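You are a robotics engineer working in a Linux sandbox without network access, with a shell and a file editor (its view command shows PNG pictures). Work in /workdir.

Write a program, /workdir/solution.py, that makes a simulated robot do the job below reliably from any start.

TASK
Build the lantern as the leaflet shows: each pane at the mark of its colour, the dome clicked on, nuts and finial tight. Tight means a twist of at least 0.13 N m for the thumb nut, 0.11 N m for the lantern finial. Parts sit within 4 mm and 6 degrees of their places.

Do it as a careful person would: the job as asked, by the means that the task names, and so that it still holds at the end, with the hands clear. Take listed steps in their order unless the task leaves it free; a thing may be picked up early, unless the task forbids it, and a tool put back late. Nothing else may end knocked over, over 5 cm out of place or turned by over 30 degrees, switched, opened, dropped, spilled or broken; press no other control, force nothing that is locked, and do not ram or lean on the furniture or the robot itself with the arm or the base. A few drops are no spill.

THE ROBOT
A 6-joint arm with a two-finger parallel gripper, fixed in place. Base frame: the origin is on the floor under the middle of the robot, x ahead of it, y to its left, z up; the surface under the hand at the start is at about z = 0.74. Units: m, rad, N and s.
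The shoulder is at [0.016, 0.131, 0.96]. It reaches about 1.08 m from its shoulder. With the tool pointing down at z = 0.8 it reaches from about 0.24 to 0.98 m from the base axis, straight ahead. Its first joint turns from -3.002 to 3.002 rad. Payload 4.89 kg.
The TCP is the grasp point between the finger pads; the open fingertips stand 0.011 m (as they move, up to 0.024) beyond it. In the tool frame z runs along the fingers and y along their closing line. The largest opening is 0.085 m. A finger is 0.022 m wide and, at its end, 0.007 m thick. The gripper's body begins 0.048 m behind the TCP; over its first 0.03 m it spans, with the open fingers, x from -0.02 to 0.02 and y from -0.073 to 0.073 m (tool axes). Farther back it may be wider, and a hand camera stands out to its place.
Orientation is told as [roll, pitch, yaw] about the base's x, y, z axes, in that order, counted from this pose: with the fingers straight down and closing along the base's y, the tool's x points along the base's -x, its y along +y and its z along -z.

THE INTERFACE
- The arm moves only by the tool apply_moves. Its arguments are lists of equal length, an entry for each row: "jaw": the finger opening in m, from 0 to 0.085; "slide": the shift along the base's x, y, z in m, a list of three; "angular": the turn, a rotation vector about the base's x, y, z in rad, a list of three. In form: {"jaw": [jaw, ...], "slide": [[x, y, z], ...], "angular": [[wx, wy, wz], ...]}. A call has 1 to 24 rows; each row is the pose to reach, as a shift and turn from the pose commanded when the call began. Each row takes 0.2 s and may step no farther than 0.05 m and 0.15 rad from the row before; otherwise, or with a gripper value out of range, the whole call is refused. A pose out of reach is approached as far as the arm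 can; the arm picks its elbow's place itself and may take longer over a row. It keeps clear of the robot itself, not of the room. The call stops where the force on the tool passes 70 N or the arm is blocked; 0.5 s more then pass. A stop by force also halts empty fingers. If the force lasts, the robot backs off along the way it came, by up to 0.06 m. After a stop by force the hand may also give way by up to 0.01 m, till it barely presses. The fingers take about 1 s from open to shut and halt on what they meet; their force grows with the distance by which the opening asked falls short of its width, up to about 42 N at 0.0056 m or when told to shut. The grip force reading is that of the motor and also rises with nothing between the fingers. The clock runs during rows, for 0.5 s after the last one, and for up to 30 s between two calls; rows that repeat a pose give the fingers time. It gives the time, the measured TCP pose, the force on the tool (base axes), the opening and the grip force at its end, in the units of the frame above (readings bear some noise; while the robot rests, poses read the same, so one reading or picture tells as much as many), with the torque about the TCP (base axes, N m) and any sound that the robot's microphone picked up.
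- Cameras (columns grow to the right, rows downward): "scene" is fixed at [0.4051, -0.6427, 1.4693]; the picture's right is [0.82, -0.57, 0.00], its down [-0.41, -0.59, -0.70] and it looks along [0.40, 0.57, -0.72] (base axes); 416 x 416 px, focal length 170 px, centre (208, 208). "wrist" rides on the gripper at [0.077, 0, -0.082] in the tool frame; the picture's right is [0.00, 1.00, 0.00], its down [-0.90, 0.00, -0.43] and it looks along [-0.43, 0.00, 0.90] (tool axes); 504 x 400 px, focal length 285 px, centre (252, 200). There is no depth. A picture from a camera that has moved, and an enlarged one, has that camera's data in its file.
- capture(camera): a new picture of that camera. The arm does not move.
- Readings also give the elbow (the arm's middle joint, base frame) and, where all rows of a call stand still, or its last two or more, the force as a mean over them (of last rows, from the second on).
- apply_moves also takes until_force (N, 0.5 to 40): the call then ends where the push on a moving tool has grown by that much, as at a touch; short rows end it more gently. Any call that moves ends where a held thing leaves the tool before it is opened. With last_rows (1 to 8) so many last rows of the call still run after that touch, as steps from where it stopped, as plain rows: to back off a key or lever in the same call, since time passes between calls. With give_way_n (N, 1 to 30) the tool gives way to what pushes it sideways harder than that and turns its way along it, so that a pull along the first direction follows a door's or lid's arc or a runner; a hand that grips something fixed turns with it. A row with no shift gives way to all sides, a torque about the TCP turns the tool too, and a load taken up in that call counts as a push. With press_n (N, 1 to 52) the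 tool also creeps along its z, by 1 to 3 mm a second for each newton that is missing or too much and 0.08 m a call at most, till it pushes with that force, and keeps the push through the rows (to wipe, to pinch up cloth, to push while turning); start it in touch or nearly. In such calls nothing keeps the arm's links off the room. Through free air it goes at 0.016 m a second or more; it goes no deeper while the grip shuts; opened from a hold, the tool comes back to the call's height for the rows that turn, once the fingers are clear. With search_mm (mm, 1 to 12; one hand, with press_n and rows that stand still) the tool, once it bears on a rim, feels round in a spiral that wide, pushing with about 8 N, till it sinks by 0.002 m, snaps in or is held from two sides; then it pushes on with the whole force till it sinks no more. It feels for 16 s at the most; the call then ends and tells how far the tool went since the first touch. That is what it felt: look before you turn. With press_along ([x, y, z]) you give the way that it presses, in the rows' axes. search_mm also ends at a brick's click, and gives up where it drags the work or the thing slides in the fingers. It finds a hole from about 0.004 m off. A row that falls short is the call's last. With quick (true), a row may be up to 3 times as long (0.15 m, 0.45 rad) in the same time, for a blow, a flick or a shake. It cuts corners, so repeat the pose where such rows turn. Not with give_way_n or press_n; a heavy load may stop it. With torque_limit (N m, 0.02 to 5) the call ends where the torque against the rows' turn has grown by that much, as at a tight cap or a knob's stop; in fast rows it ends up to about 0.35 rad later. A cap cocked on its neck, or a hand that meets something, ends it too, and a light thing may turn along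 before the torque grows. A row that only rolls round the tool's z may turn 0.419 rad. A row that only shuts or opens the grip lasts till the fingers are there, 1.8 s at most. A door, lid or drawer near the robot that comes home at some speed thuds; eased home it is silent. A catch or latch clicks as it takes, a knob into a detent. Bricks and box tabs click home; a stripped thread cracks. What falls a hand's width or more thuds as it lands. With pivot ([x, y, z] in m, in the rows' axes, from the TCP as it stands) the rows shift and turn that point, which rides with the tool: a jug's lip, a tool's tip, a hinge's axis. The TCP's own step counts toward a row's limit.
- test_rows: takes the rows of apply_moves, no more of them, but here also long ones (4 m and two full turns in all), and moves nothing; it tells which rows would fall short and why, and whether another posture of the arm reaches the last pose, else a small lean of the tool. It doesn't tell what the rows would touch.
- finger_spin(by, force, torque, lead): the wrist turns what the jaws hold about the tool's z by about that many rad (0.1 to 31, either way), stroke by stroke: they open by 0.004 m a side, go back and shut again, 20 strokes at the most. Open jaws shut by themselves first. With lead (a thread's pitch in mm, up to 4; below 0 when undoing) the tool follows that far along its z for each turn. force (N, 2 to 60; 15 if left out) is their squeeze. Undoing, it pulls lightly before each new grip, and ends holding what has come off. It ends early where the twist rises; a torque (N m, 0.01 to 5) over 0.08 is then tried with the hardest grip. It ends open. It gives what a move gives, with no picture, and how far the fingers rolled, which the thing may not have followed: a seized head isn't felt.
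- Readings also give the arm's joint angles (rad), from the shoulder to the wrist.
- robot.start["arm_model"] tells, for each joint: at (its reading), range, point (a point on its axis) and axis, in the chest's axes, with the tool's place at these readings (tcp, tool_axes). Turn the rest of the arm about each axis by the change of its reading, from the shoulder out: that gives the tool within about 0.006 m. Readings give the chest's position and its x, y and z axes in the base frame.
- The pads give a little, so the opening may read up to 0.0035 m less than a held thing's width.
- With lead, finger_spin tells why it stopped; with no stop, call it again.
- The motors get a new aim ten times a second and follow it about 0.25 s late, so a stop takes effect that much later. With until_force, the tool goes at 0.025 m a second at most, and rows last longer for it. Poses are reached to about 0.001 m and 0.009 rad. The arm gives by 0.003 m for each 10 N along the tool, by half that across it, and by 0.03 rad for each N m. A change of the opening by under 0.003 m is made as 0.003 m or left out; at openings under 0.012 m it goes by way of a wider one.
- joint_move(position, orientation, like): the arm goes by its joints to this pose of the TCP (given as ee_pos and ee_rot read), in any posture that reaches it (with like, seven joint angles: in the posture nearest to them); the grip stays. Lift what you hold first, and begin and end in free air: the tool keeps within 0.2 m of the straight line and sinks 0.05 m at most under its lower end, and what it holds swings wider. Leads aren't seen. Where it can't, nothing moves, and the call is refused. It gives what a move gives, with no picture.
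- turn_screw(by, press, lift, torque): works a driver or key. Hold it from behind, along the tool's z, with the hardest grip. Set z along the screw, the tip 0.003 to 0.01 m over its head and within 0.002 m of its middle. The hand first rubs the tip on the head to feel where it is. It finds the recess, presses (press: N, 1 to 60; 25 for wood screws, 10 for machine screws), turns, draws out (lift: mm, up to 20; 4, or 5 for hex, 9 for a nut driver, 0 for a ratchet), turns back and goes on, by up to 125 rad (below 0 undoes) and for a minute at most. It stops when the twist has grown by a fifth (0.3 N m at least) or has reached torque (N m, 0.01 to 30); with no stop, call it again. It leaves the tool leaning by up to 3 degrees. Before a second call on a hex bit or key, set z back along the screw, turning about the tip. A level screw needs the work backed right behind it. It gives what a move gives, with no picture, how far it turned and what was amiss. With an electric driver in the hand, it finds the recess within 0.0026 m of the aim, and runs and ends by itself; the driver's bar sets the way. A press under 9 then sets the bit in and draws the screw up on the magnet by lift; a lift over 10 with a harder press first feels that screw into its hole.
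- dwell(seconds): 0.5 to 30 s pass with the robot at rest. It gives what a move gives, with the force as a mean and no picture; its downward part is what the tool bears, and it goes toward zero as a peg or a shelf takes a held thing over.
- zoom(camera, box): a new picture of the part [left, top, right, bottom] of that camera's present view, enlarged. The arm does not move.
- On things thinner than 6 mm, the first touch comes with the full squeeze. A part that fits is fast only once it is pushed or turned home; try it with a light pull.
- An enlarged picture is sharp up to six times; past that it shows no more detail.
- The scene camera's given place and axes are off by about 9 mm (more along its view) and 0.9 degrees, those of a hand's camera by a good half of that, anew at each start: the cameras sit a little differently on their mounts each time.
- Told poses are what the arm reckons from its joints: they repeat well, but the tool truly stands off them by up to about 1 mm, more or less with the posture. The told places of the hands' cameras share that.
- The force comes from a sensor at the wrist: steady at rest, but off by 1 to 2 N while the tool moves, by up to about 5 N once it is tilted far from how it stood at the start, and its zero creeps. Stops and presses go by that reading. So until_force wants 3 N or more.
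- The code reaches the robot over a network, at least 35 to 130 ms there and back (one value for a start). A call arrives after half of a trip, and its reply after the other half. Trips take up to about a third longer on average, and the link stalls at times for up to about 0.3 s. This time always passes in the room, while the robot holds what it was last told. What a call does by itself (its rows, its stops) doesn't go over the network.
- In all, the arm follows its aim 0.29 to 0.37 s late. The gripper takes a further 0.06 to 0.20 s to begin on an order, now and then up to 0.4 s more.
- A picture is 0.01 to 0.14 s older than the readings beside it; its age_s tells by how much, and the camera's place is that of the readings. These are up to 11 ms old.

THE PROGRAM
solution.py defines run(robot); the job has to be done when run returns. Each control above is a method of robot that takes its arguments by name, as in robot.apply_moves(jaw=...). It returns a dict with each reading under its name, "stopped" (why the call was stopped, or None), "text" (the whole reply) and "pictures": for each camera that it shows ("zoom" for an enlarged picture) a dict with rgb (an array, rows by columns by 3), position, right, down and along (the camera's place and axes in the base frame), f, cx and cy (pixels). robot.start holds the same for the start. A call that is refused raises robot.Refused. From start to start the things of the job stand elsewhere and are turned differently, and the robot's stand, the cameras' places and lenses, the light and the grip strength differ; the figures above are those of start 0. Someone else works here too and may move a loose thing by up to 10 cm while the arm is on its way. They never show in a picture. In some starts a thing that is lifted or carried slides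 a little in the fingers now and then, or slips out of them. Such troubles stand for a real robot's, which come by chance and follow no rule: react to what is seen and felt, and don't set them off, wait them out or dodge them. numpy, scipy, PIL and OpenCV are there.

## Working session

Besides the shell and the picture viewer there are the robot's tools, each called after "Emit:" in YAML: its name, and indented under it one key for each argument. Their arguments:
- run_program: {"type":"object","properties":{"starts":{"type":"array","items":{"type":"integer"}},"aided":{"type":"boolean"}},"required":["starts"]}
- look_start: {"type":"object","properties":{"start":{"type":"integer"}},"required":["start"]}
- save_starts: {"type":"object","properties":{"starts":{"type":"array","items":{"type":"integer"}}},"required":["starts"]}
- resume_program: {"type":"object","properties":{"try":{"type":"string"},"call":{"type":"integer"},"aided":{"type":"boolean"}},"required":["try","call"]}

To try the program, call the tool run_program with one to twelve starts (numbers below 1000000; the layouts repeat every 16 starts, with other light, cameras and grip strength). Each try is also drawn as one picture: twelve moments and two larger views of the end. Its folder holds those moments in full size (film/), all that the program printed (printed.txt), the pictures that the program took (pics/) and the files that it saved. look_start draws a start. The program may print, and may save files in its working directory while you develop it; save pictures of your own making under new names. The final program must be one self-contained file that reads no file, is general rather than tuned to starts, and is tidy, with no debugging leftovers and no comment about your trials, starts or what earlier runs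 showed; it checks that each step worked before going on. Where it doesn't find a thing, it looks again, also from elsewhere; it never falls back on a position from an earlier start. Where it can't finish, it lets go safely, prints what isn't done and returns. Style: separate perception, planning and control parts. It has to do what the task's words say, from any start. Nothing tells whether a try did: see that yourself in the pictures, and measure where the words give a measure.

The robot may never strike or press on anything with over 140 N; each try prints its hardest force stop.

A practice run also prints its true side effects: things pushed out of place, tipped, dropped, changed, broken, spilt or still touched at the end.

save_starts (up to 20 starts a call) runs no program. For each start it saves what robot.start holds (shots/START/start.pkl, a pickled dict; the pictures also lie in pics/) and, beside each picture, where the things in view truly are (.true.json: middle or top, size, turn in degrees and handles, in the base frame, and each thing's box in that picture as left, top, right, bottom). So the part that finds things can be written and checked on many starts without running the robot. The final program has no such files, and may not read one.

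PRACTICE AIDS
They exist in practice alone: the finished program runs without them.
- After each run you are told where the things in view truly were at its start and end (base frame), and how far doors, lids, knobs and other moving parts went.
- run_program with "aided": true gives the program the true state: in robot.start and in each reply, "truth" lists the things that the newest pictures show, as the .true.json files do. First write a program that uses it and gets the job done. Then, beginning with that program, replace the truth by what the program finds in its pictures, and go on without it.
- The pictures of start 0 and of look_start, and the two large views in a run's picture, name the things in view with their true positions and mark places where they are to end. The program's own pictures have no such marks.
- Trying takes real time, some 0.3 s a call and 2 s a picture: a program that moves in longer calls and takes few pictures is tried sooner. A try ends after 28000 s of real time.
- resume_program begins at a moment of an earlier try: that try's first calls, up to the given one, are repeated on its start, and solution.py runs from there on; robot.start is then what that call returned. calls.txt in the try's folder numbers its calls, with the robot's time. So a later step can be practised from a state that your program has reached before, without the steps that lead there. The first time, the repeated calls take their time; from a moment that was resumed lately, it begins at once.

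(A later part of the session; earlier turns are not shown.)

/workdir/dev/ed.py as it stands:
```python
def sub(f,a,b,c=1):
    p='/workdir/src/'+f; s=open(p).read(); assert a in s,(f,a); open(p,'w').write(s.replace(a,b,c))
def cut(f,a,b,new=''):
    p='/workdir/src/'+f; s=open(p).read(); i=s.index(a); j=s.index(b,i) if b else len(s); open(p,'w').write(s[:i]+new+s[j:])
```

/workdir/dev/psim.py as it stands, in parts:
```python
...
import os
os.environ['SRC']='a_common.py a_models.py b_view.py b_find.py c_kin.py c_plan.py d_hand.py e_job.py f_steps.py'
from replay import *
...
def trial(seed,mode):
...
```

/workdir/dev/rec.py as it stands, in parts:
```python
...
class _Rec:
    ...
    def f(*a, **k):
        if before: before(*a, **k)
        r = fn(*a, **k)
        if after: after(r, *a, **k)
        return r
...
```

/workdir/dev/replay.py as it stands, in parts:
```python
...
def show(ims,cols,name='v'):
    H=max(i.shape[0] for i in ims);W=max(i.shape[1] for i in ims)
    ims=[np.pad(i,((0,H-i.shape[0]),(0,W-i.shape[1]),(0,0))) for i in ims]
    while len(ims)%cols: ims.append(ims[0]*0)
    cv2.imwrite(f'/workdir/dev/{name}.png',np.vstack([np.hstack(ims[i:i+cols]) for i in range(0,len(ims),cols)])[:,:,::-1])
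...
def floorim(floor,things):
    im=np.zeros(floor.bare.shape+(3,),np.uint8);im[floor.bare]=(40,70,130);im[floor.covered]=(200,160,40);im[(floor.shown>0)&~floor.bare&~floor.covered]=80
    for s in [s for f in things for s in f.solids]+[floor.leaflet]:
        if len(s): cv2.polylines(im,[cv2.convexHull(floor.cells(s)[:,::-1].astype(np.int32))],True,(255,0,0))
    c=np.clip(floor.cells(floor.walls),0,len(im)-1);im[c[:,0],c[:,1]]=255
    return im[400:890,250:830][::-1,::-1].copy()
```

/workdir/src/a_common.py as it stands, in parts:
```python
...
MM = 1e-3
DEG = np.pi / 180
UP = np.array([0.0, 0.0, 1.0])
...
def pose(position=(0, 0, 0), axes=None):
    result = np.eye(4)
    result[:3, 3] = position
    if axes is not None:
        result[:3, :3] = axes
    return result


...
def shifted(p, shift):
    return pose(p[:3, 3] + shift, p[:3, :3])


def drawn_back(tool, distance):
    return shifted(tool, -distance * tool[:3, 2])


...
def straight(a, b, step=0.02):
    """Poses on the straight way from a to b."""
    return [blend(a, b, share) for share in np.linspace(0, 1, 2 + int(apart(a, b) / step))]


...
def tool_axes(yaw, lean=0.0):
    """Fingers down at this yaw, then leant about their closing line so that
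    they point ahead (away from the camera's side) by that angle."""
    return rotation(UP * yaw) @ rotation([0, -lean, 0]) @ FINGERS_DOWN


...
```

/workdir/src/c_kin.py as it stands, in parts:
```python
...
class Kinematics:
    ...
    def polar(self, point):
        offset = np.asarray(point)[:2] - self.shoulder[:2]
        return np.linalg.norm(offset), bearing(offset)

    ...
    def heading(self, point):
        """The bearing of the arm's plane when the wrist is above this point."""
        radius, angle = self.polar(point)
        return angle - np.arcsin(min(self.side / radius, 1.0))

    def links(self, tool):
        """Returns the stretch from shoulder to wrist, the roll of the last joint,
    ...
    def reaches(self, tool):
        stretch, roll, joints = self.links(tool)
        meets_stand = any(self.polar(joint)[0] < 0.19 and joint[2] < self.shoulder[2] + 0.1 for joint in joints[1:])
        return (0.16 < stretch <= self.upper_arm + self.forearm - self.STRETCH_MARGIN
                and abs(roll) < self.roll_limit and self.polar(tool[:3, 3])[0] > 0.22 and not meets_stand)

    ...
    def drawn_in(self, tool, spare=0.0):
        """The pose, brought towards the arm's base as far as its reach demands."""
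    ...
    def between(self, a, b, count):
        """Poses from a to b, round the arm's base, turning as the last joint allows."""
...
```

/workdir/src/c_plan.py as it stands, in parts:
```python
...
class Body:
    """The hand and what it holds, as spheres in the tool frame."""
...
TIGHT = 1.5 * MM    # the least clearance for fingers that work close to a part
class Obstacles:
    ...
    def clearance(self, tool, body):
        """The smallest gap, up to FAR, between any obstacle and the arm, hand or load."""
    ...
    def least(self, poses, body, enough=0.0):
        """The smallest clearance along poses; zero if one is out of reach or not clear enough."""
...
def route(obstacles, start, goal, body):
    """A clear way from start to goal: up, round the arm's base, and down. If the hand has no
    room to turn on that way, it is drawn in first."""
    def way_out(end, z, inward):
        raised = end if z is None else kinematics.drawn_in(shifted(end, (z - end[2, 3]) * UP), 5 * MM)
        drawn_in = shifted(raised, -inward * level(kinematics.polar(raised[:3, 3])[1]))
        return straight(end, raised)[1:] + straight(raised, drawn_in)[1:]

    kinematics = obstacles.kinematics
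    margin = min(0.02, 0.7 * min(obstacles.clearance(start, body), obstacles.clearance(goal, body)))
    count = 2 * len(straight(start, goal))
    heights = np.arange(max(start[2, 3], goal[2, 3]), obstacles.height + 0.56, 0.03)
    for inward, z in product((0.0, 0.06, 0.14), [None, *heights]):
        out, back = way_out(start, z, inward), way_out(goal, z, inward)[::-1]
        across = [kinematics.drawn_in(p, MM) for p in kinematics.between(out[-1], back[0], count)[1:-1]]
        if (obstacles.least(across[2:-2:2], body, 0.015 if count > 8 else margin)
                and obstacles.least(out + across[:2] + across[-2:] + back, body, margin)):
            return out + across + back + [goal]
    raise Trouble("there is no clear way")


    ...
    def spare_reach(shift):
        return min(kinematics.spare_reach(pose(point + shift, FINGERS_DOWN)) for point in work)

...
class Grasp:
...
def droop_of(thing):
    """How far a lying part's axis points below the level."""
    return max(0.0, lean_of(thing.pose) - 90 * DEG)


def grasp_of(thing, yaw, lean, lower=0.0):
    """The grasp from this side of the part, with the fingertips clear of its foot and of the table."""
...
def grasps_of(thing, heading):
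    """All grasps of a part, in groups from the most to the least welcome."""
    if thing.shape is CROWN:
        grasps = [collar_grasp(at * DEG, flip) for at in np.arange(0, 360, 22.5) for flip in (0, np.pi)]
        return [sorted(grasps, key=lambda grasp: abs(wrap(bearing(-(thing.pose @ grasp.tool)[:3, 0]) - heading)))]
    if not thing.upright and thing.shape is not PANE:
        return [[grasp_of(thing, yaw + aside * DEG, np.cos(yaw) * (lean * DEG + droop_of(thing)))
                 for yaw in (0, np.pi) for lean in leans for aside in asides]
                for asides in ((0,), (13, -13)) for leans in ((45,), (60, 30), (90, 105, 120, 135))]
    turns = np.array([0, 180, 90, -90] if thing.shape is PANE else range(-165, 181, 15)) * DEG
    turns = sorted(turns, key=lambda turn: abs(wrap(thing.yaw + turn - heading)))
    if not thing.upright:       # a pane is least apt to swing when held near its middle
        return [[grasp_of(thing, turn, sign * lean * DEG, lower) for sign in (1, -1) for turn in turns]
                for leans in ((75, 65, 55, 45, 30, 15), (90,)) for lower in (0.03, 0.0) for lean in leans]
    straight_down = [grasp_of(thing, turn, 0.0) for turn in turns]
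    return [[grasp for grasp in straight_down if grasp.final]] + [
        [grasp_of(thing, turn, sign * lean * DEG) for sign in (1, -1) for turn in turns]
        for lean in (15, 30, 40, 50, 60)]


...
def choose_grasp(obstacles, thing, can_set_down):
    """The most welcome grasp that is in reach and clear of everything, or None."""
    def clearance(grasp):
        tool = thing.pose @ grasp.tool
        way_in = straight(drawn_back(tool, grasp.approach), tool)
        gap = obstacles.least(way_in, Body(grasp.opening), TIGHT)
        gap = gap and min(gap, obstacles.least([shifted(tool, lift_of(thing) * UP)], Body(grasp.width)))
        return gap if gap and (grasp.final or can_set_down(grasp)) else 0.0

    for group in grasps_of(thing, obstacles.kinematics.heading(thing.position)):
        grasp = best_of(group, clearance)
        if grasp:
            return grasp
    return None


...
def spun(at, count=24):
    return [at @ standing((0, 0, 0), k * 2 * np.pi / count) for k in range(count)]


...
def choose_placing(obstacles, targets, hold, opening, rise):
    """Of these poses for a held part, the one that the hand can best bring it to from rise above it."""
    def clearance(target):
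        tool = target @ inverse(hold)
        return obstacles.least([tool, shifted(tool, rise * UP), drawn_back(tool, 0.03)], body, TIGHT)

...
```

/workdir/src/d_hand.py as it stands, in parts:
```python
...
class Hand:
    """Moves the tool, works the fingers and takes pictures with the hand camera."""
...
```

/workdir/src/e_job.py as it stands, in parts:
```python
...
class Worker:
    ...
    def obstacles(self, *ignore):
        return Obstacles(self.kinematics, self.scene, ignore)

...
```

```bash
cd /workdir && head -c 29000 src/e_job.py
```

```text
TURNS = np.array([0, 1, -1, 2, -2, 3, -3, 4, -4, 5, -5]) * 0.5
OVERRUN = 7 * MM    # how far below its place a part is lowered if it meets nothing
LEAST_TURN = 15     # a nut that comes tight in fewer radians is cocked on its thread


class Worker:
    """The skills: looking round, fetching things and setting them down."""

    def __init__(self, robot):
        self.robot = robot
        self.camera = Camera()
        self.hand = Hand(robot, self.camera)
        self.kinematics = Kinematics(robot.start)
        self.scene = Scene(NOMINAL_TABLE_HEIGHT)
        self.grasp = None           # how the held part was taken
        self.taken_from = None      # and what carried it before
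        self.slid = []              # the things that were slid over the table

    def obstacles(self, *ignore):
        return Obstacles(self.kinematics, self.scene, ignore)

    def body(self):
        scene = self.scene
        if scene.held is None:
            return Body(self.hand.jaw)
        return Body(self.hand.width, transform(scene.hold, thinned(scene.held.shape.surface, 8 * MM)))

    def travel(self, goal):
        self.hand.follow(route(self.obstacles(), self.hand.pose, goal, self.body()),
                         0.03 if self.scene.held else 0.045)

    def rise(self, height=0.26):
        """Lifts the hand straight up, above the parts on the table."""
        tool = self.hand.pose
        lack = self.scene.height + height - tool[2, 3]
        if lack > 0:
            self.hand.follow([self.kinematics.drawn_in(p, MM) for p in straight(tool, shifted(tool, lack * UP))], 0.03)

    def look(self, points=None):
        view = self.hand.look(points)
        if self.scene.held:
            view.load = [transform(view.tool @ self.scene.hold, solid) for solid in self.scene.held.shape.solids]
        return view

    def survey(self):
        self.hand.set_jaw(0.0)
        outline = table_outline(self.robot.start["pictures"]["scene"], self.scene.height)
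        views = []
        for station in survey_poses(self.kinematics, outline, self.scene.height):
            if self.obstacles().least([station], self.body(), 0.02):
                self.travel(station)
                views.append(self.look())
        return views

    def measure_table(self):
        """Finds the table's height by a light touch of the fingertips."""
        hand, scene = self.hand, self.scene
        spot = free_spots(self.kinematics, scene, hand.pose[:3, 3])[0]
        down = pose(spot + fingertip_depth(0) * UP, tool_axes(self.kinematics.heading(spot)))
        self.travel(shifted(down, 0.3 * UP))
        hand.go(shifted(down, 0.02 * UP))
        if not hand.feel(shifted(down, -0.02 * UP), step=MM):
            raise Trouble("the table is not where it should be")
        scene.height = hand.pose[2, 3] - fingertip_depth(0)
        hand.go(shifted(down, 0.3 * UP))

    def get_bearings(self):
        """Surveys the table, calibrates the hand camera and finds all the parts."""
        scene = self.scene
        views = self.survey()
        self.camera.learn_table_colour(views)
        scene.floor = FloorMap(views, scene.height)
        self.measure_table()
        cage = find_cage(views, FloorMap(views, scene.height))
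        if cage is None:
            raise Trouble("the cage does not show")
        scene.things = [Thing(CAGE, cage)]
        close = []
        for station in calibration_poses(self.kinematics, cage[:3, 3] + FLOOR_HEIGHT * UP):
            if self.obstacles().least([station], self.body(), 0.02):
                self.travel(station)
                close.append(self.look(transform(cage, CAGE.solids[0])))
        scene.cage.pose = calibrate(self.camera, close, cage)
        scene.things += [Thing(STUD, at, seat=scene.cage) for at in stud_poses(scene.cage)]
        scene.floor = FloorMap(views, scene.height)
        self.take_stock(views)

    def hides_its_place(self):
        """The crown fills the picture's middle and one side; other parts leave the view free."""
        return self.scene.held is not None and self.scene.held.shape is CROWN

    def observe(self, points, distance, directions, subject=()):
        """An enlarged view of the points, from the first of these directions (yaw, lean)
        that is in reach and unhindered; None if there is none."""
        middle = (points.min(axis=0) + points.max(axis=0)) / 2
        obstacles, others, body = self.obstacles(), self.obstacles(*subject), self.body()
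        beside = -0.45 * np.sign(self.scene.hold[1, 3]) if self.hides_its_place() else 0.0
        for farther in (1.0, 1.3):
            for yaw, lean in directions:
                station = aimed(middle, farther * distance, yaw, lean, (beside, -0.27))
                if (obstacles.least([station], body, 0.025)
                        and not others.hides((station @ CAMERA_MOUNT)[:3, 3], [middle])):
                    self.travel(station)
                    return self.look(points)
        return None

    def close_views(self, point):
        """Views of a small place from two sides."""
        heading = self.kinematics.heading(point)
        views = [self.observe(point + disc(40, 0, 50), 0.33,
                              [(heading + side * turn, lean) for lean in (0.15, 0.4, 0.65) for turn in (1.0, 0.4)])
                 for side in (1, -1)]
        return [view for view in views if view]

    def side_views(self, thing):
        """Enlarged views of a thing, one after another from different sides."""
        heading = self.kinematics.heading(thing.position)
        if thing.shape is PANE and thing.seat:
            facing = thing.yaw if np.cos(thing.yaw - heading) > 0 else thing.yaw + np.pi
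            sides = [[(facing + turn, lean) for lean in (0.55, 0.7, 0.4)] for turn in (0, 0.4, -0.4, np.pi)]
        else:
            sides = [[(heading + side * turn, lean) for lean in (0.1, 0.4, 0.65) for turn in (1.2, 0.5)]
                     for side in (1, -1)]
        for directions in sides:
            view = self.observe(surround(thing, 0.012), 0.22 + 1.2 * thing.shape.radius, directions,
                                self.scene.family(thing))
            if view:
                yield view

    def views_around(self, point, radius=0.2):
        """Views of the table round a point, from three sides."""
        self.hand.set_jaw(0.0)
        heading = self.kinematics.heading(point)
        sides = [[(heading + side * turn, lean) for lean in (-0.1, 0.15, 0.4, 0.65) for turn in (1.7, 0.8)]
                 for side in (1, 0, -1)]
        views = [self.observe(point + disc(radius / MM, 0, 50), 0.26 + radius, directions, self.scene.things)
                 for directions in sides]
        return [view for view in views if view]

    def read_rack(self, rack):
        """Looks at a rack from the front and notes which panes it holds."""
        scene = self.scene
        away = rack.yaw if level(rack.yaw) @ rack.position > 0 else rack.yaw + np.pi
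        for turns in ((0, -0.3, 0.3), (0.5, -0.5, np.pi)):
            view = self.observe(transform(rack.pose, np.vstack([RACK.vertices, RACK_LOAD])), 0.4,
                                [(away + turn, lean) for lean in (0.55, 0.7, 0.4) for turn in turns],
                                scene.family(rack))
            if view and scene.refit(rack, [view]):
                places = [pocket_pose(rack, index) for index in range(len(RACK_POCKETS))]
                seen = [Thing(PANE, at, pane_colour(view, at), rack) for at in places]
                scene.things = [t for t in scene.things if t.seat is not rack] + [t for t in seen if t.colour]
                return

    # ---------------------------------------------------------------- fetching

    def search(self, thing):
        """Looks for a thing that is not where it was: nearby first, then all over the table.
        If it is not found it is forgotten."""
        scene = self.scene
        thing = thing.root
        self.rise()
        others = [other for other in scene.things if other is not scene.held and other.root is not thing]
        for look_round in (lambda: self.views_around(thing.position * [1, 1, 0] + scene.height * UP), self.survey):
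            views = look_round()
            if thing.shape is CAGE:
                found = find_cage(views, FloorMap(views, scene.height), scene.carried(thing))
            elif thing.shape is PANE:
                found = find_pane(views, scene.floor, others, thing.colour, partial(self.views_around, radius=0.08))
            else:
                found = find_things(views, scene.floor, others, [thing.shape], self.close_views)
                found = found[0].pose if found else None
            if found is not None:
                if thing.shape in (CAGE, RACK):
                    found = min(spun(found, 2), key=lambda at: apart(at, thing.pose))
                scene.move(thing, found)
                return
        if thing.shape is not CAGE:
            scene.things = [other for other in scene.things if other.root is not thing]
        raise Trouble(f"the {thing} is nowhere to be seen")

    def take_stock(self, views):
        """Finds the parts that are not known yet, and reads the racks."""
        scene = self.scene
        lacking = list(KIT)
        for thing in scene.things:
            if thing.shape in lacking:
                lacking.remove(thing.shape)
        scene.things += find_things(views, scene.floor, scene.things, lacking, self.close_views)
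        if len(scene.all(PANE)) < len(SIDE_COLOURS):
            for rack in scene.all(RACK):
                self.read_rack(rack)

    def sight(self, thing, view, radius):
        """Updates a thing's pose from this view, or else from views of what carries it, or else
        by a search. Returns whether it is about where it was thought to be."""
        expected = thing.pose
        if (view and self.scene.refit(thing, [view], radius)
                or any(self.scene.refit(thing.root, [other]) for other in self.side_views(thing.root))):
            return apart(expected, thing.pose) < 8 * MM
        self.search(thing)
        return False

    def reach_for(self, thing, plan):
        """Brings the open hand to just short of the grasp that plan() gives, and returns that grasp."""
        for _ in range(4):
            grasp = plan()
            if grasp is None:
                self.reconsider(thing)
                grasp = plan()
            if grasp is None:
                raise Trouble(f"no grasp reaches the {thing}")
            self.hand.set_jaw(grasp.opening)
            self.travel(drawn_back(thing.pose @ grasp.tool, grasp.approach))
            if thing.seat:
                there = self.sight(thing.seat, self.look(), 4 * MM)
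            else:
                there = self.sight(thing, self.look(surround(thing, 0.012)), 0.012)
            if there:
                if apart(self.hand.pose, drawn_back(thing.pose @ grasp.tool, grasp.approach)) > 0.012:
                    self.travel(drawn_back(thing.pose @ grasp.tool, grasp.approach))
                return grasp
        raise Trouble(f"the {thing} does not stay put")

    def close_on(self, thing, grasp):
        hand, tool = self.hand, thing.pose @ grasp.tool
        hand.settle(drawn_back(tool, grasp.approach - 0.012))
        if hand.feel(tool, 6.0, 4 * MM):
            raise Trouble(f"the fingers met something on their way to the {thing}")
        hand.settle(tool)
        hand.set_jaw(0.0)
        if not grasp.width - 4.5 * MM < hand.width < grasp.width + 2 * MM:
            raise Trouble(f"the {thing} is not between the fingers")

    def pick_up(self, thing):
        hand, scene = self.hand, self.scene

        def can_set_down(grasp):
            return self.resting_place(thing, inverse(grasp.tool), grasp) is not None

        grasp = self.reach_for(thing, lambda: choose_grasp(self.obstacles(thing), thing, can_set_down))
        self.close_on(thing, grasp)
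        lift = lift_of(thing)
        self.grasp, self.taken_from = grasp, thing.seat
        scene.held, scene.hold, thing.seat = thing, inverse(grasp.tool), None
        self.check_hold(lifted=False)
        hand.go(shifted(hand.pose, lift * UP), 0.012)

    def slide(self, thing, shift):
        """Slides the cage or a rack over the table."""
        hand, scene = self.hand, self.scene
        grasp = self.reach_for(thing, lambda: choose_pinch(self.kinematics, scene, thing, shift))
        self.close_on(thing, grasp)
        before = hand.pose
        hand.feel(shifted(before, shift), 30.0, 3 * MM)
        scene.move(thing, shifted(thing.pose, (hand.pose - before)[:3, 3] * [1, 1, 0]))
        self.slid.append(thing)
        hand.go(shifted(hand.pose, -unit(shift) * MM))
        hand.set_jaw(grasp.opening)
        hand.go(drawn_back(hand.pose, grasp.approach), 0.02)
        self.sight(thing, None, 0.012)

    def reconsider(self, thing):
        """For a thing that no grasp reaches: a pane's rack is slid nearer, once, a pane that lies
        is tried by its other end, and any other thing gets a closer look."""
        rack = thing.seat if thing.shape is PANE else None
        shift = rack_slide(self.kinematics, self.scene, thing) if rack and rack not in self.slid else None
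        if shift is not None:
            self.slide(rack, shift)
        elif thing.shape is PANE and not thing.upright:
            thing.pose = thing.pose @ PANE_END_FOR_END
        else:
            self.sight(thing, None, 0.012)

    def held_points(self):
        return transform(self.hand.pose @ self.scene.hold, self.scene.held.shape.vertices)

    def is_holding(self):
        return self.scene.held is not None and self.hand.width > 0.5 * self.grasp.width

    def check_hold(self, lifted=True):
        """Measures how the held part sits in the fingers."""
        scene = self.scene
        if not self.is_holding():
            raise Trouble(f"the {scene.held} slipped out of the fingers")
        if scene.held.shape is not PANE:    # seen edge on, a pane tells little
            view = self.look(self.held_points())
            fit = fit_in_hand(view, scene.held.shape, scene.hold, lifted)
            if fit.share > 0.5 and fit.count > 30:
                scene.hold = inverse(view.tool) @ fit.pose

    def fetch(self, thing):
        """Takes a part in the grasp that assembles it, by way of a better place if need be."""
        for _ in range(4):
            if self.scene.held is None:
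                self.pick_up(thing)
            if self.grasp.final:
                return
            self.set_down()
        raise Trouble(f"the {thing} cannot be taken from above")

    # ---------------------------------------------------------------- placing

    def resting_place(self, thing, hold, grasp):
        """Where the part, so held, can be set down to be taken anew: (pose, seat), or None."""
        scene, obstacles = self.scene, self.obstacles(thing)
        if thing.shape is PANE and can_stand_up(thing, grasp):
            pockets = [(pocket_pose(rack, index), rack) for rack in scene.all(RACK)
                       for index in range(len(RACK_POCKETS))]
            for at, rack in sorted(pockets, key=lambda p: abs(self.kinematics.polar(p[0][:3, 3])[0] - 0.6)):
                if scene.is_vacant(rack, at) and self.kinematics.is_near(at[:3, 3]):
                    target = choose_placing(obstacles, spun(at, 2), hold, grasp.opening, 0.04)
                    if target is not None:
                        return target, rack
            return None
        for spot in free_spots(self.kinematics, scene, thing.position)[:3]:
            for targets in ways_to_rest(obstacles, thing, grasp, spot):
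                target = choose_placing(obstacles, targets, hold, grasp.opening, 0.03)
                if target is not None:
                    return target, None
        return None

    def set_down(self):
        """Sets the held part down in a free pocket or on a free spot."""
        scene, thing = self.scene, self.scene.held
        place = self.resting_place(thing, scene.hold, self.grasp)
        if place is None:
            raise Trouble(f"there is no room to set the {thing} down")
        target, rack = place
        if rack:
            target = self.insert(rack, target, RACK_HEIGHT - RACK_FLOOR, 0.012)
        else:
            self.travel(shifted(target, 0.02 * UP) @ inverse(scene.hold))
            self.check_hold()
            self.lower(target, 0.012)
        self.let_go(rack)
        rights_itself = not rack and lean_of(target) < 45 * DEG
        thing.pose = pose(np.r_[target[:2, 3], scene.height]) if rights_itself else target

    def line_up(self, seat, target, rise):
        """Brings the held part to rise above the target, which belongs to seat. Returns the
        target as it is after a last look."""
        scene = self.scene
        local = inverse(seat.pose) @ target

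        def above(more=0.0):
            return shifted(seat.pose @ local, (rise + more) * UP) @ inverse(scene.hold)

        for _ in range(4):
            if self.hides_its_place():
                yaw = bearing(-above()[:3, 0])
                view = self.observe(seat.vertices, 0.3, [(yaw + turn, 0.0) for turn in TURNS], scene.things)
            else:
                self.travel(self.kinematics.drawn_in(above(0.012), MM))
                view = self.look(surround(seat, 6 * MM))
            if self.sight(seat, view, 6 * MM):
                self.travel(above())
                self.check_hold()
                return seat.pose @ local
        raise Trouble(f"the {seat} does not stay put")

    def lower(self, target, rise, force=4.0):
        """Lowers the held part from rise above the target till it rests; returns how high it stays."""
        hand = self.hand
        tool = target @ inverse(self.scene.hold)
        hand.settle(shifted(tool, rise * UP))
        if rise < 0.012 or not hand.feel(shifted(tool, 4 * MM * UP), force + 2, 3 * MM):
            hand.feel(shifted(tool, -OVERRUN * UP), force, 0.8 * MM)
        return hand.pose[2, 3] - tool[2, 3]

    def feel_for_opening(self, target, height):
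        """For a held part that bears on a rim at that height: a pane is tried further along its slot,
        any other part in a spiral. Returns how high the part stays."""
        hand, scene, hold = self.hand, self.scene, self.scene.hold
        if scene.held.shape is not PANE:
            hand.press(8, search_mm=4)
            found = (hand.pose @ hold)[:3, 3]
            return self.lower(pose(np.r_[found[:2], target[2, 3]], target[:3, :3]), found[2] - target[2, 3])
        for aside in np.array([3.5, -3.5, 7, -7, 10.5, -10.5]) * MM:
            hand.go(shifted(hand.pose, 5 * MM * UP))
            scene.hold = hold @ pose([0, aside, 0])
            reached = self.lower(target, height + 5 * MM)
            if reached < height - 8 * MM:
                return reached
        scene.hold = hold
        return height

    def is_held_back(self, lift):
        """Lifts the held part with a light pull; returns whether it is fast."""
        return self.hand.feel(shifted(self.hand.pose, lift * UP), 7.0, 3 * MM)

    def insert(self, seat, target, depth, slack):
        """Lowers the held part into or onto seat, which it meets depth above the target. It is in
        if it comes to rest less than slack above the target, or works the dome's catch. Returns
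        the target as last seen."""
        catch = self.hand.catch
        for attempt in range(3):
            target = self.line_up(seat, target, depth + 0.012)
            height = self.lower(target, depth + 5 * MM)
            if attempt == 1 and height > max(slack, depth - 4 * MM):
                height = self.feel_for_opening(target, height)
            if MM - OVERRUN < height < slack or self.hand.catch != catch:
                return target
            is_fast = self.is_held_back(depth + 0.012 - height) or self.hand.catch != catch
            if is_fast and seat.shape is STUD:      # the thread has taken it
                return target
            if height < 0 or attempt:
                local = inverse(seat.pose) @ target
                self.sight(seat.root, None, 0.012)
                target = seat.pose @ local
        raise Trouble(f"the {self.scene.held} does not go in")

    def release_opening(self):
        return min(self.hand.width + 0.014, self.grasp.opening)

    def let_go(self, seat):
        hand, scene = self.hand, self.scene
        thing = scene.held
        thing.pose, thing.seat, scene.held = hand.pose @ scene.hold, seat, None
        hand.set_jaw(self.release_opening())
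        top = (thing.vertices @ -hand.pose[:3, 2]).max() + hand.pose[:3, 3] @ hand.pose[:3, 2]
        hand.go(drawn_back(hand.pose, top + fingertip_depth(hand.jaw) + 0.015), 0.02)

    def place(self, seat, targets, depth, slack=2 * MM):
        """Puts the held part at the best of these equivalent poses."""
        target = choose_placing(self.obstacles(), targets, self.scene.hold, self.release_opening(), depth + 0.012)
        if target is None:
            raise Trouble(f"the place of the {self.scene.held} is out of reach")
        self.insert(seat, target, depth, slack)

    def click_dome(self):
        """Presses on the dome, or on what it carries; returns whether its catch snapped shut."""
        hand = self.hand
        hand.set_jaw(0.0)
        for force in (30, 35, 40):
            if hand.catch != "snap":
                hand.press(force)
            if hand.catch == "snap":
                return True
            hand.go(shifted(hand.pose, 5 * MM * UP), 2 * MM)
            hand.feel(shifted(hand.pose, -0.01 * UP))
        return False

    def tighten(self, stud, torque):
        """Screws the held part down. One that binds early or never takes is taken off again.
        A thread that takes with a jerk may open the dome's catch, which is then shut anew."""
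        hand, part, total = self.hand, self.scene.held, 0.0
        for _ in range(7):
            if hand.catch == "pop" and not self.click_dome():
                self.let_go(stud)
                raise Impasse("the dome has come off its click")
            rolled, is_tight = hand.spin(1, torque)
            total += rolled
            if is_tight and hand.catch != "pop" or not self.is_holding():
                break
        if not is_tight or total < LEAST_TURN:
            self.unscrew(stud, 1.5 * torque)
            raise Trouble(f"the {part} does not screw down")

    def unscrew(self, stud, torque):
        for _ in range(3):
            self.hand.spin(-1, torque)
            self.hand.set_jaw(0.0)
            if not self.is_held_back(0.015):
                return
        self.let_go(stud)
        raise Impasse("a thread has jammed")

    def confirm(self, thing, place):
        """Looks whether a part that was let go is at its place."""
        scene = self.scene
        thing.pose = place
        if thing.shape is not PANE and scene.shows(thing, self.look(surround(thing, 8 * MM))):
            return
        if not any(scene.shows(thing, view) for view in self.side_views(thing)):
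            thing.seat = None
            self.search(thing)
            raise Trouble(f"the {thing} is not at its place")

    # ---------------------------------------------------------------- mishaps

    def find_dropped(self):
        """Finds the part that slipped out: where it was taken from, or else below the hand."""
        scene = self.scene
        thing, left_at = scene.held, self.hand.pose @ scene.hold
        scene.held = None
        self.rise()
        if np.linalg.norm((left_at[:3, 3] - thing.position)[:2]) < 0.03:
            thing.seat = self.taken_from
            if any(scene.shows(thing, view) for view in self.side_views(thing)):
                return
        thing.pose, thing.seat = pose(np.r_[left_at[:2, 3], scene.height]), None
        self.search(thing)

    def recover(self):
        """Brings the hand back into free air after a mishap. A part that is still held is set down,
        to be taken afresh."""
        if self.scene.held is None:
            if self.hand.jaw == 0 and self.hand.width > 2 * MM:
                self.hand.set_jaw(min(self.hand.width + 0.01, 0.085))
        elif not self.is_holding():
            self.find_dropped()
        elif self.resting_place(self.scene.held, self.scene.hold, self.grasp):
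            self.rise()
            self.set_down()
        self.rise()

    def lay_down(self):
        """Lowers the held part onto a free spot, however it is turned, and lets go."""
        hand, points = self.hand, self.held_points()
        spot = free_spots(self.kinematics, self.scene, hand.pose[:3, 3])[0]
        lowest = np.r_[points.mean(axis=0)[:2], points[:, 2].min()]
        self.travel(shifted(hand.pose, spot + 0.03 * UP - lowest))
        hand.feel(shifted(hand.pose, -0.05 * UP))
        self.let_go(None)

    def retire(self):
        """Lets go of what is still held and lifts the hand clear, as far as that can be done."""
        def put_away():
            if self.is_holding():
                self.rise()
                self.lay_down()

        for action in (self.recover, put_away, partial(self.rise, 0.42)):
            try:
                action()
            except (Trouble, self.robot.Refused) as error:
                print(f"While clearing away: {error}.")
```

```bash
cd /workdir && tail -c +29001 src/e_job.py
```

```text
(no output)
```

```bash
cd /workdir/dev && cat pj.sh psim.py t23.py && python3 - <<'EOF'
from ed import *
sub('c_plan.py',"""                for asides in ((0,), (13, -13)) for leans in ((45,), (60, 30), (90, 105, 120, 135))]""",
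"""                for leans in ((45, 60, 30), (90, 105, 120, 135)) for asides in ((0,), (13, -13))]""")
EOF
grep -n "asides" ../src/c_plan.py
```

```text
#!/bin/bash
# pj.sh a b mode : two parallel planning sims
export OMP_NUM_THREADS=1 OPENBLAS_NUM_THREADS=1; m=$(( ($1+$2)/2 ))
python3 psim.py $1 $m $3 > psim_a.txt 2>&1 & python3 psim.py $m $2 $3 > psim_b.txt 2>&1; wait
cat psim_a.txt psim_b.txt | grep -c " ok "; cat psim_a.txt psim_b.txt | grep -E "FAIL|TROUBLE|reach|Error" | cut -c1-210
# planning-only simulation with perfect perception: psim.py seed0 seed1 [mode]
import os
os.environ['SRC']='a_common.py a_models.py b_view.py b_find.py c_kin.py c_plan.py d_hand.py e_job.py f_steps.py'
from replay import *
import copy
BASE={}
for d in sorted(glob.glob('/workdir/runs/0[23]*')):
    s=int(d.split('start')[1]);fs=sorted(glob.glob(d+'/state_*.pkl'),key=lambda f:int(f.split('_')[-1][:-4]))
    if len(fs)>3 and fs[0].endswith('state_0.pkl'): BASE[s%16]=(os.path.basename(d),int(fs[1].split('_')[-1][:-4]))
class R:
    class Refused(Exception): pass
LOG=[];rng=None
def call(self,rows,**o):
    for p in rows:
        if np.linalg.norm(p[:3,3]-self.pose[:3,3])>0.0501 or np.linalg.norm(rotation_vector(p[:3,:3]@self.pose[:3,:3].T))>0.1501: raise Exception('row too long')
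        if W.kinematics.spare_reach(p)<-4*MM or abs(W.kinematics.links(p)[1])>W.kinematics.roll_limit+0.12: LOG.append('out of reach')
        self.pose=p
    self.width=self.jaw if self.jaw else getattr(self,'gw',0.0);self.n=getattr(self,'n',0)+1
    if self.jaw: self.gw=0.0
Hand.call=call
Hand.look=lambda s,p=None: type('V',(),{'tool':s.pose})()
def push(s,f): s.catch='snap'
Hand.press=push
Hand.spin=lambda s,w,t:(37,True)
def refit(s,t,views,radius=0.012):
    if not t.seat: s.move(t,shifted(t.pose,rng.normal(0,0.5*MM,3)*[1,1,0]))
    return True
Scene.refit=refit;Scene.shows=lambda s,t,v:True
Worker.check_hold=lambda s,lifted=True:None
def lower(s,target,rise,force=4): s.hand.settle(target@inverse(s.scene.hold));return 0.0
Worker.lower=lower
_close=Worker.close_on
def close_on(s,t,g):
    s.hand.settle(t.pose@g.tool);s.hand.gw=g.width;s.hand.set_jaw(0.0)
    if not g.final: LOG.append(f'{t.shape.name[:6]}{g.lean/DEG:.0f}')
Worker.close_on=close_on
_ti=Trouble.__init__
def ti(s,*a): LOG.append(f'TROUBLE({a[0]})');_ti(s,*a)
Trouble.__init__=ti
def fits(sc,K,t,to,gap):
    fam=sc.family(t);pts=np.vstack([transform(to@inverse(t.pose)@f.pose,f.shape.surface) for f in fam])
    return Obstacles(K,sc,fam).distance(pts)>gap and sc.floor.at(sc.floor.inside,pts).min()>0.02
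def trial(seed,mode):
    global W,rng
    rng=np.random.default_rng(seed);LOG.clear();lay=sorted(BASE)[seed%len(BASE)];run,n=BASE[lay]
    R.start=pickle.load(open(f'/workdir/runs/{run}/log.pkl','rb'))[3]
    W=Worker(R);cam,sc=state(run,n);W.scene=sc;K=W.kinematics;W.hand.jaw=0
    for k in ('walls','leaflet','top','inside','covered'): sc.floor.__dict__.pop(k,None)
    roots=[t for t in sc.things if t.seat is None]
    if mode>=2:
        for t in roots:
            for _ in range(10):
                turn=rng.uniform(-.25,.25) if t.shape is RACK else rng.uniform(-np.pi,np.pi)
                c=pose(t.middle);to=shifted(c@standing((0,0,0),turn)@inverse(c)@t.pose,rng.normal(0,0.012,3)*[1,1,0])
                if fits(sc,K,t,to,0.03): sc.move(t,to);break
    moved=''
    if mode>=1:
        t=[t for t in roots if t.shape not in (CAGE,RACK)][rng.integers(len(roots)-3)]
        for _ in range(20):
            c=pose(t.middle);to=shifted(c@standing((0,0,0),rng.uniform(-.5,.5))@inverse(c)@t.pose,rng.uniform(.04,.1)*level(rng.uniform(0,7)))
            if fits(sc,K,t,to,0.012): sc.move(t,to);moved=t.shape.name;break
    steps=list(STEPS);t0=time.process_time()
    try: build(W,steps);res='ok'
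    except Exception as e: res=f'FAIL {steps[0][0]}: {e!r}'
    short=[]
    for l in LOG:
        if l not in short[-2:]: short.append(l)
    print(seed,'L',lay,res,'| moved',moved,'|',len(sc.things),W.hand.n,f'{time.process_time()-t0:.0f}s',' '.join(short)[:230],flush=True)
    return W
if __name__=='__main__':
    print(BASE)
    for seed in range(int(sys.argv[1]),int(sys.argv[2])): trial(seed,int(sys.argv[3]))
from psim import *
import psim
_cg=choose_grasp
import replay
def cg(o,t,c):
    r=_cg(o,t,c)
    if t.shape.name==NAME: print('  ',t,t.position,t.pose[:3,2],'polar',np.round(o.kinematics.polar(t.position),2),r and r.lean/DEG)
    return r
replay.choose_grasp=cg;NAME=sys.argv[2]
W=trial(int(sys.argv[1]),2)
im=floorim(W.scene.floor,W.scene.things);show([im],1)
226:                 for yaw in (0, np.pi) for lean in leans for aside in asides]
227:                for leans in ((45, 60, 30), (90, 105, 120, 135)) for asides in ((0,), (13, -13))]
```

```bash
cd /workdir/dev && python3 - <<'EOF'
from ed import *
sub('c_plan.py',"""        return [[grasp_of(thing, yaw + aside * DEG, np.cos(yaw) * (lean * DEG + droop_of(thing)))
                 for yaw in (0, np.pi) for lean in leans for aside in asides]
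                for leans in ((45, 60, 30), (90, 105, 120, 135)) for asides in ((0,), (13, -13))]""",
"""        square, aslant = (0,), (13, -13)
        return [[grasp_of(thing, yaw + aside * DEG, np.cos(yaw) * (lean * DEG + droop_of(thing)))
                 for yaw in (0, np.pi) for lean in leans for aside in asides]
                for leans, asides in (((45,), square), ((60, 30), square), ((45, 60, 30), aslant),
                                      ((90, 105, 120, 135), square), ((90, 105, 120, 135), aslant))]""")
EOF
export OMP_NUM_THREADS=1 OPENBLAS_NUM_THREADS=1
(for s in 326 372 410; do python3 psim.py $s $((s+1)) 2 | tail -1; done) > a.txt 2>&1 & (for s in 428 442 455 431; do python3 psim.py $s $((s+1)) 2 | tail -1; done) > b.txt 2>&1; wait; cat a.txt b.txt | cut -c1-330
```

```text
326 L 6 ok | moved dome | 26 223 4s pane15 finial90 finial60
372 L 10 ok | moved candle holder | 26 236 4s candle40 pane15 finial45
410 L 6 ok | moved thumb nut | 26 221 4s pane15 finial90 finial60
428 L 10 ok | moved candle holder | 26 242 4s candle15 pane15 thumb 15 finial45
442 L 10 ok | moved thumb nut | 26 237 4s candle30 pane15 finial60
455 L 9 ok | moved finial | 26 236 4s candle15 pane15 finial90 finial60
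431 L 13 FAIL finial: Trouble('there is no clear way') | moved thumb nut | 26 184 6s TROUBLE(there is no clear way)
```

```bash
cd /workdir/dev && export OMP_NUM_THREADS=1 OPENBLAS_NUM_THREADS=1; cat > t24.py <<'EOF'
from psim import *
import psim, replay, traceback
_r=replay.route
def r(o,a,b,body):
    try: return _r(o,a,b,body)
    except Trouble:
        K=o.kinematics
        print('start',a[:3,3].round(3),a[:3,2].round(2),'roll',round(K.links(a)[1],2),'clear',round(o.clearance(a,body),4),'goal',b[:3,3].round(3),b[:3,2].round(2),'polar',np.round(K.polar(b[:3,3]),2),'roll',round(K.links(b)[1],2),'clear',round(o.clearance(b,body),4),'spare',round(K.spare_reach(b),3),'held',psim.W.scene.held, [f.name for f in traceback.extract_stack()[-5:-1]])
        for dz in (0.01,0.03,0.06,0.1,0.2): 
            p=K.drawn_in(shifted(b,dz*UP),5*MM);q=K.drawn_in(shifted(a,dz*UP),5*MM);print('   ',dz,round(o.clearance(p,body),4),K.reaches(p),'|',round(o.clearance(q,body),4),K.reaches(q))
        raise
replay.route=r
W=trial(int(sys.argv[1]),2)
im=floorim(W.scene.floor,W.scene.things);show([im],1)
EOF
python3 t24.py 431 | head -14
```

```text
start [0.674 0.369 1.023] [ 0.  0. -1.] roll 0.02 clear 0.0205 goal [0.813 0.003 0.815] [-0.45  0.22 -0.87] polar [0.75 0.  ] roll 2.93 clear 0.04 spare 0.039 held None ['fetch', 'pick_up', 'reach_for', 'travel']
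    0.01 0.04 True | 0.0265 True
    0.03 0.04 True | 0.04 True
    0.06 0.04 True | 0.04 True
    0.1 0.04 True | 0.04 True
    0.2 0.04 False | 0.04 True
start [0.674 0.369 1.023] [ 0.  0. -1.] roll 0.02 clear 0.0205 goal [0.813 0.003 0.815] [-0.45  0.22 -0.87] polar [0.75 0.  ] roll 2.93 clear 0.04 spare 0.039 held None ['fetch', 'pick_up', 'reach_for', 'travel']
    0.01 0.04 True | 0.0265 True
    0.03 0.04 True | 0.04 True
    0.06 0.04 True | 0.04 True
    0.1 0.04 True | 0.04 True
    0.2 0.04 False | 0.04 True
start [0.674 0.369 1.023] [ 0.  0. -1.] roll 0.02 clear 0.0205 goal [0.813 0.003 0.815] [-0.45  0.22 -0.87] polar [0.75 0.  ] roll 2.93 clear 0.04 spare 0.039 held None ['fetch', 'pick_up', 'reach_for', 'travel']
    0.01 0.04 True | 0.0265 True
```

View /workdir/dev/v.png

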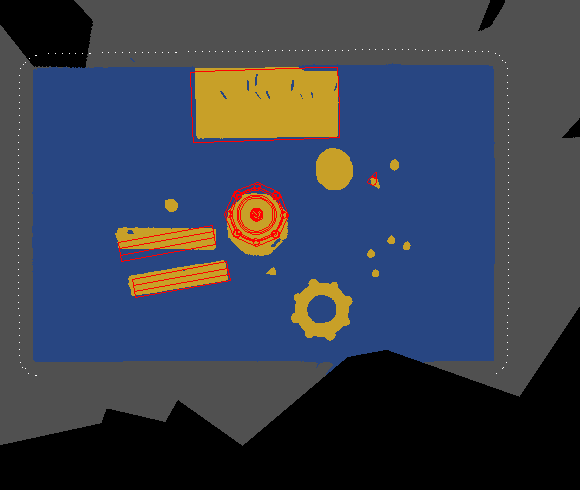

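```bash
cd /workdir/dev && export OMP_NUM_THREADS=1 OPENBLAS_NUM_THREADS=1; cat > t25.py <<'EOF'
from psim import *
import psim, replay, traceback
_r=replay.route
def r(o,a,b,body):
    try: return _r(o,a,b,body)
    except Trouble:
        K=o.kinematics
        print(K.roll_limit,[round(K.links(p)[1],2) for p in K.between(a,b,20)])
        print([K.links(pose([0.6,0.2,0.9],tool_axes(K.heading([0.6,0.2,0.9])+t)))[1] for t in (0.5,-1,3)])
        raise SystemExit
replay.route=r
W=trial(int(sys.argv[1]),2)
EOF
python3 t25.py 431 | head -14
```

```text
2.93433 [np.float64(0.02), np.float64(0.18), np.float64(0.34), np.float64(0.49), np.float64(0.65), np.float64(0.8), np.float64(0.96), np.float64(1.11), np.float64(1.27), np.float64(1.42), np.float64(1.58), np.float64(1.73), np.float64(1.88), np.float64(2.03), np.float64(2.19), np.float64(2.34), np.float64(2.49), np.float64(2.64), np.float64(2.78), np.float64(2.93)]
[np.float64(0.5000000000000003), np.float64(-0.9999999999999998), np.float64(3.0)]
```

```bash
cd /workdir/dev && export OMP_NUM_THREADS=1 OPENBLAS_NUM_THREADS=1; (for s in 309 338 433; do python3 t24.py $s | cut -c1-330| (head -7; echo ...; tail -1); done) > a.txt 2>&1 & (for s in 436 226; do python3 t24.py $s | cut -c1-330 | (head -7; echo ...; tail -1); done) > b.txt 2>&1; wait; cat a.txt b.txt
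```

```text
309 L 1 ok | moved finial | 26 248 4s candle15 pane15 pane30 pane50 out of reach finial60
...
start [0.378 0.033 0.783] [ 0.  0. -1.] roll 0.0 clear 0.04 goal [0.517 0.349 0.928] [ 0.  0. -1.] polar [0.58 0.65] roll -0.45 clear 0.0253 spare 0.308 held thumb nut ['place', 'insert', 'line_up', 'travel']
    0.01 0.0352 True | 0.04 False
    0.03 0.04 True | 0.04 False
    0.06 0.04 True | 0.04 True
    0.1 0.04 True | 0.04 True
    0.2 0.04 True | 0.04 True
338 L 3 ok | moved candle holder | 26 249 5s pane15 pane40 TROUBLE(there is no clear way) finial45
...
433 L 15 ok | moved thumb nut | 26 285 5s cage45 candle15 pane15 pane30 pane40 out of reach rack0 pane40 out of reach finial45
...
start [0.572 0.569 0.888] [-0.11 -0.63 -0.77] roll -2.65 clear 0.0207 goal [0.565 0.529 0.895] [ 0.  0. -1.] polar [0.73 0.81] roll 0.77 clear 0.0249 spare 0.169 held None ['fetch', 'pick_up', 'reach_for', 'travel']
    0.01 0.0342 True | 0.0249 True
    0.03 0.04 True | 0.04 True
    0.06 0.04 True | 0.04 True
    0.1 0.04 True | 0.04 True
    0.2 0.04 True | 0.04 True
436 L 3 ok | moved dome | 26 266 5s pane15 pane30 pane40 out of reach TROUBLE(there is no clear way) thumb 15 dome15 finial45
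...
start [0.564 0.551 0.881] [-0.   -0.77 -0.64] roll -2.6 clear 0.0206 goal [0.564 0.501 0.895] [ 0.  0. -1.] polar [0.71 0.78] roll 0.98 clear 0.0249 spare 0.19 held None ['fetch', 'pick_up', 'reach_for', 'travel']
    0.01 0.0342 True | 0.0208 True
    0.03 0.04 True | 0.04 True
    0.06 0.04 True | 0.04 True
    0.1 0.04 True | 0.04 True
    0.2 0.04 True | 0.04 True
226 L 3 ok | moved thumb nut | 26 249 5s pane15 pane30 pane50 out of reach TROUBLE(there is no clear way) thumb 15 finial45
...
```

```bash
cd /workdir/dev && export OMP_NUM_THREADS=1 OPENBLAS_NUM_THREADS=1; cat > t25.py <<'EOF'
from psim import *
import psim, replay, traceback
_r=replay.route
def r(o,a,b,body):
    try: return _r(o,a,b,body)
    except Trouble:
        K=o.kinematics
        print('route',[float(round(K.links(p)[1],2)) for p in K.between(a,b,12)])
        raise
replay.route=r
_c=Hand.call
def c(s,rows,**o):
    K=psim.W.kinematics
    bad=[(round(K.spare_reach(p)/MM),round(float(K.links(p)[1]),2)) for p in rows if K.spare_reach(p)<-4*MM or abs(K.links(p)[1])>K.roll_limit+0.12]
    if bad: print('  bad',bad[:5],[f.name for f in traceback.extract_stack()[-8:-2]])
    return _c(s,rows,**o)
Hand.call=c
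W=trial(int(sys.argv[1]),2)
EOF
(for s in 309 433; do python3 t25.py $s | cut -c1-250; done) > a.txt 2>&1 & (for s in 436 226; do python3 t25.py $s | cut -c1-250 ; done) > b.txt 2>&1; wait; cat a.txt b.txt
```

```text
  bad [(-5, -2.28), (-5, -2.28)] ['fit_pane', 'fetch', 'set_down', 'let_go', 'go', 'follow']
  bad [(-5, -2.28), (-5, -2.28)] ['build', 'persist', 'fit_pane', 'fetch', 'pick_up', 'reach_for']
309 L 1 ok | moved finial | 26 248 4s candle15 pane15 pane30 pane50 out of reach finial60
  bad [(-9, -2.3), (-11, -2.3), (-11, -2.3)] ['fit_pane', 'fetch', 'set_down', 'let_go', 'go', 'follow']
  bad [(-11, -2.3), (-11, -2.3)] ['build', 'persist', 'fit_pane', 'fetch', 'pick_up', 'reach_for']
  bad [(-9, -2.3), (-11, -2.3), (-11, -2.3)] ['fit_pane', 'fetch', 'set_down', 'let_go', 'go', 'follow']
  bad [(-11, -2.3), (-11, -2.3)] ['build', 'persist', 'fit_pane', 'fetch', 'pick_up', 'reach_for']
433 L 15 ok | moved thumb nut | 26 285 5s cage45 candle15 pane15 pane30 pane40 out of reach rack0 pane40 out of reach finial45
  bad [(-5, -2.64), (-11, -2.65), (-14, -2.65), (-14, -2.65)] ['fit_pane', 'fetch', 'set_down', 'let_go', 'go', 'follow']
  bad [(-14, -2.65), (-14, -2.65)] ['build', 'persist', 'fit_pane', 'fetch', 'pick_up', 'reach_for']
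route [-2.65, -2.33, -2.02, -1.7, -1.39, -1.08, -0.77, -0.46, -0.15, 0.16, 0.46, 0.77]
436 L 3 ok | moved dome | 26 266 5s pane15 pane30 pane40 out of reach TROUBLE(there is no clear way) thumb 15 dome15 finial45
  bad [(-4, -2.6), (-7, -2.6), (-7, -2.6)] ['fit_pane', 'fetch', 'set_down', 'let_go', 'go', 'follow']
  bad [(-7, -2.6), (-7, -2.6)] ['build', 'persist', 'fit_pane', 'fetch', 'pick_up', 'reach_for']
route [-2.6, -2.27, -1.93, -1.6, -1.27, -0.94, -0.62, -0.29, 0.03, 0.34, 0.66, 0.98]
226 L 3 ok | moved thumb nut | 26 249 5s pane15 pane30 pane50 out of reach TROUBLE(there is no clear way) thumb 15 finial45
```

```bash
cd /workdir/dev && export OMP_NUM_THREADS=1 OPENBLAS_NUM_THREADS=1; python3 - <<'EOF'
from ed import *
sub('c_plan.py',"drawn_back(tool, 0.03)], body, TIGHT)","drawn_back(tool, max(rise, 0.03))], body, TIGHT)")
sub('e_job.py',"target = choose_placing(obstacles, spun(at, 2), hold, grasp.opening, 0.04)","target = choose_placing(obstacles, spun(at, 2), hold, grasp.opening, 0.07)")
sub('c_plan.py',"""        way_in = straight(drawn_back(tool, grasp.approach), tool)
        gap = obstacles.least(way_in, Body(grasp.opening), TIGHT)
""","""        way_in = straight(drawn_back(tool, grasp.approach), tool)
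        if not kinematics.reaches(kinematics.drawn_in(shifted(way_in[0], 0.2 * UP), 5 * MM)):
            return 0.0
        gap = obstacles.least(way_in, Body(grasp.opening), TIGHT)
""")
sub('c_plan.py',"""    for group in grasps_of(thing, obstacles.kinematics.heading(thing.position)):""","""    kinematics = obstacles.kinematics
    for group in grasps_of(thing, kinematics.heading(thing.position)):""")
EOF
time ./pj.sh 300 460 2
```

```text
160
338 L 3 ok | moved candle holder | 26 249 5s pane15 pane40 TROUBLE(there is no clear way) finial45
real	5m45.995s
user	11m24.276s
sys	0m1.560s
```

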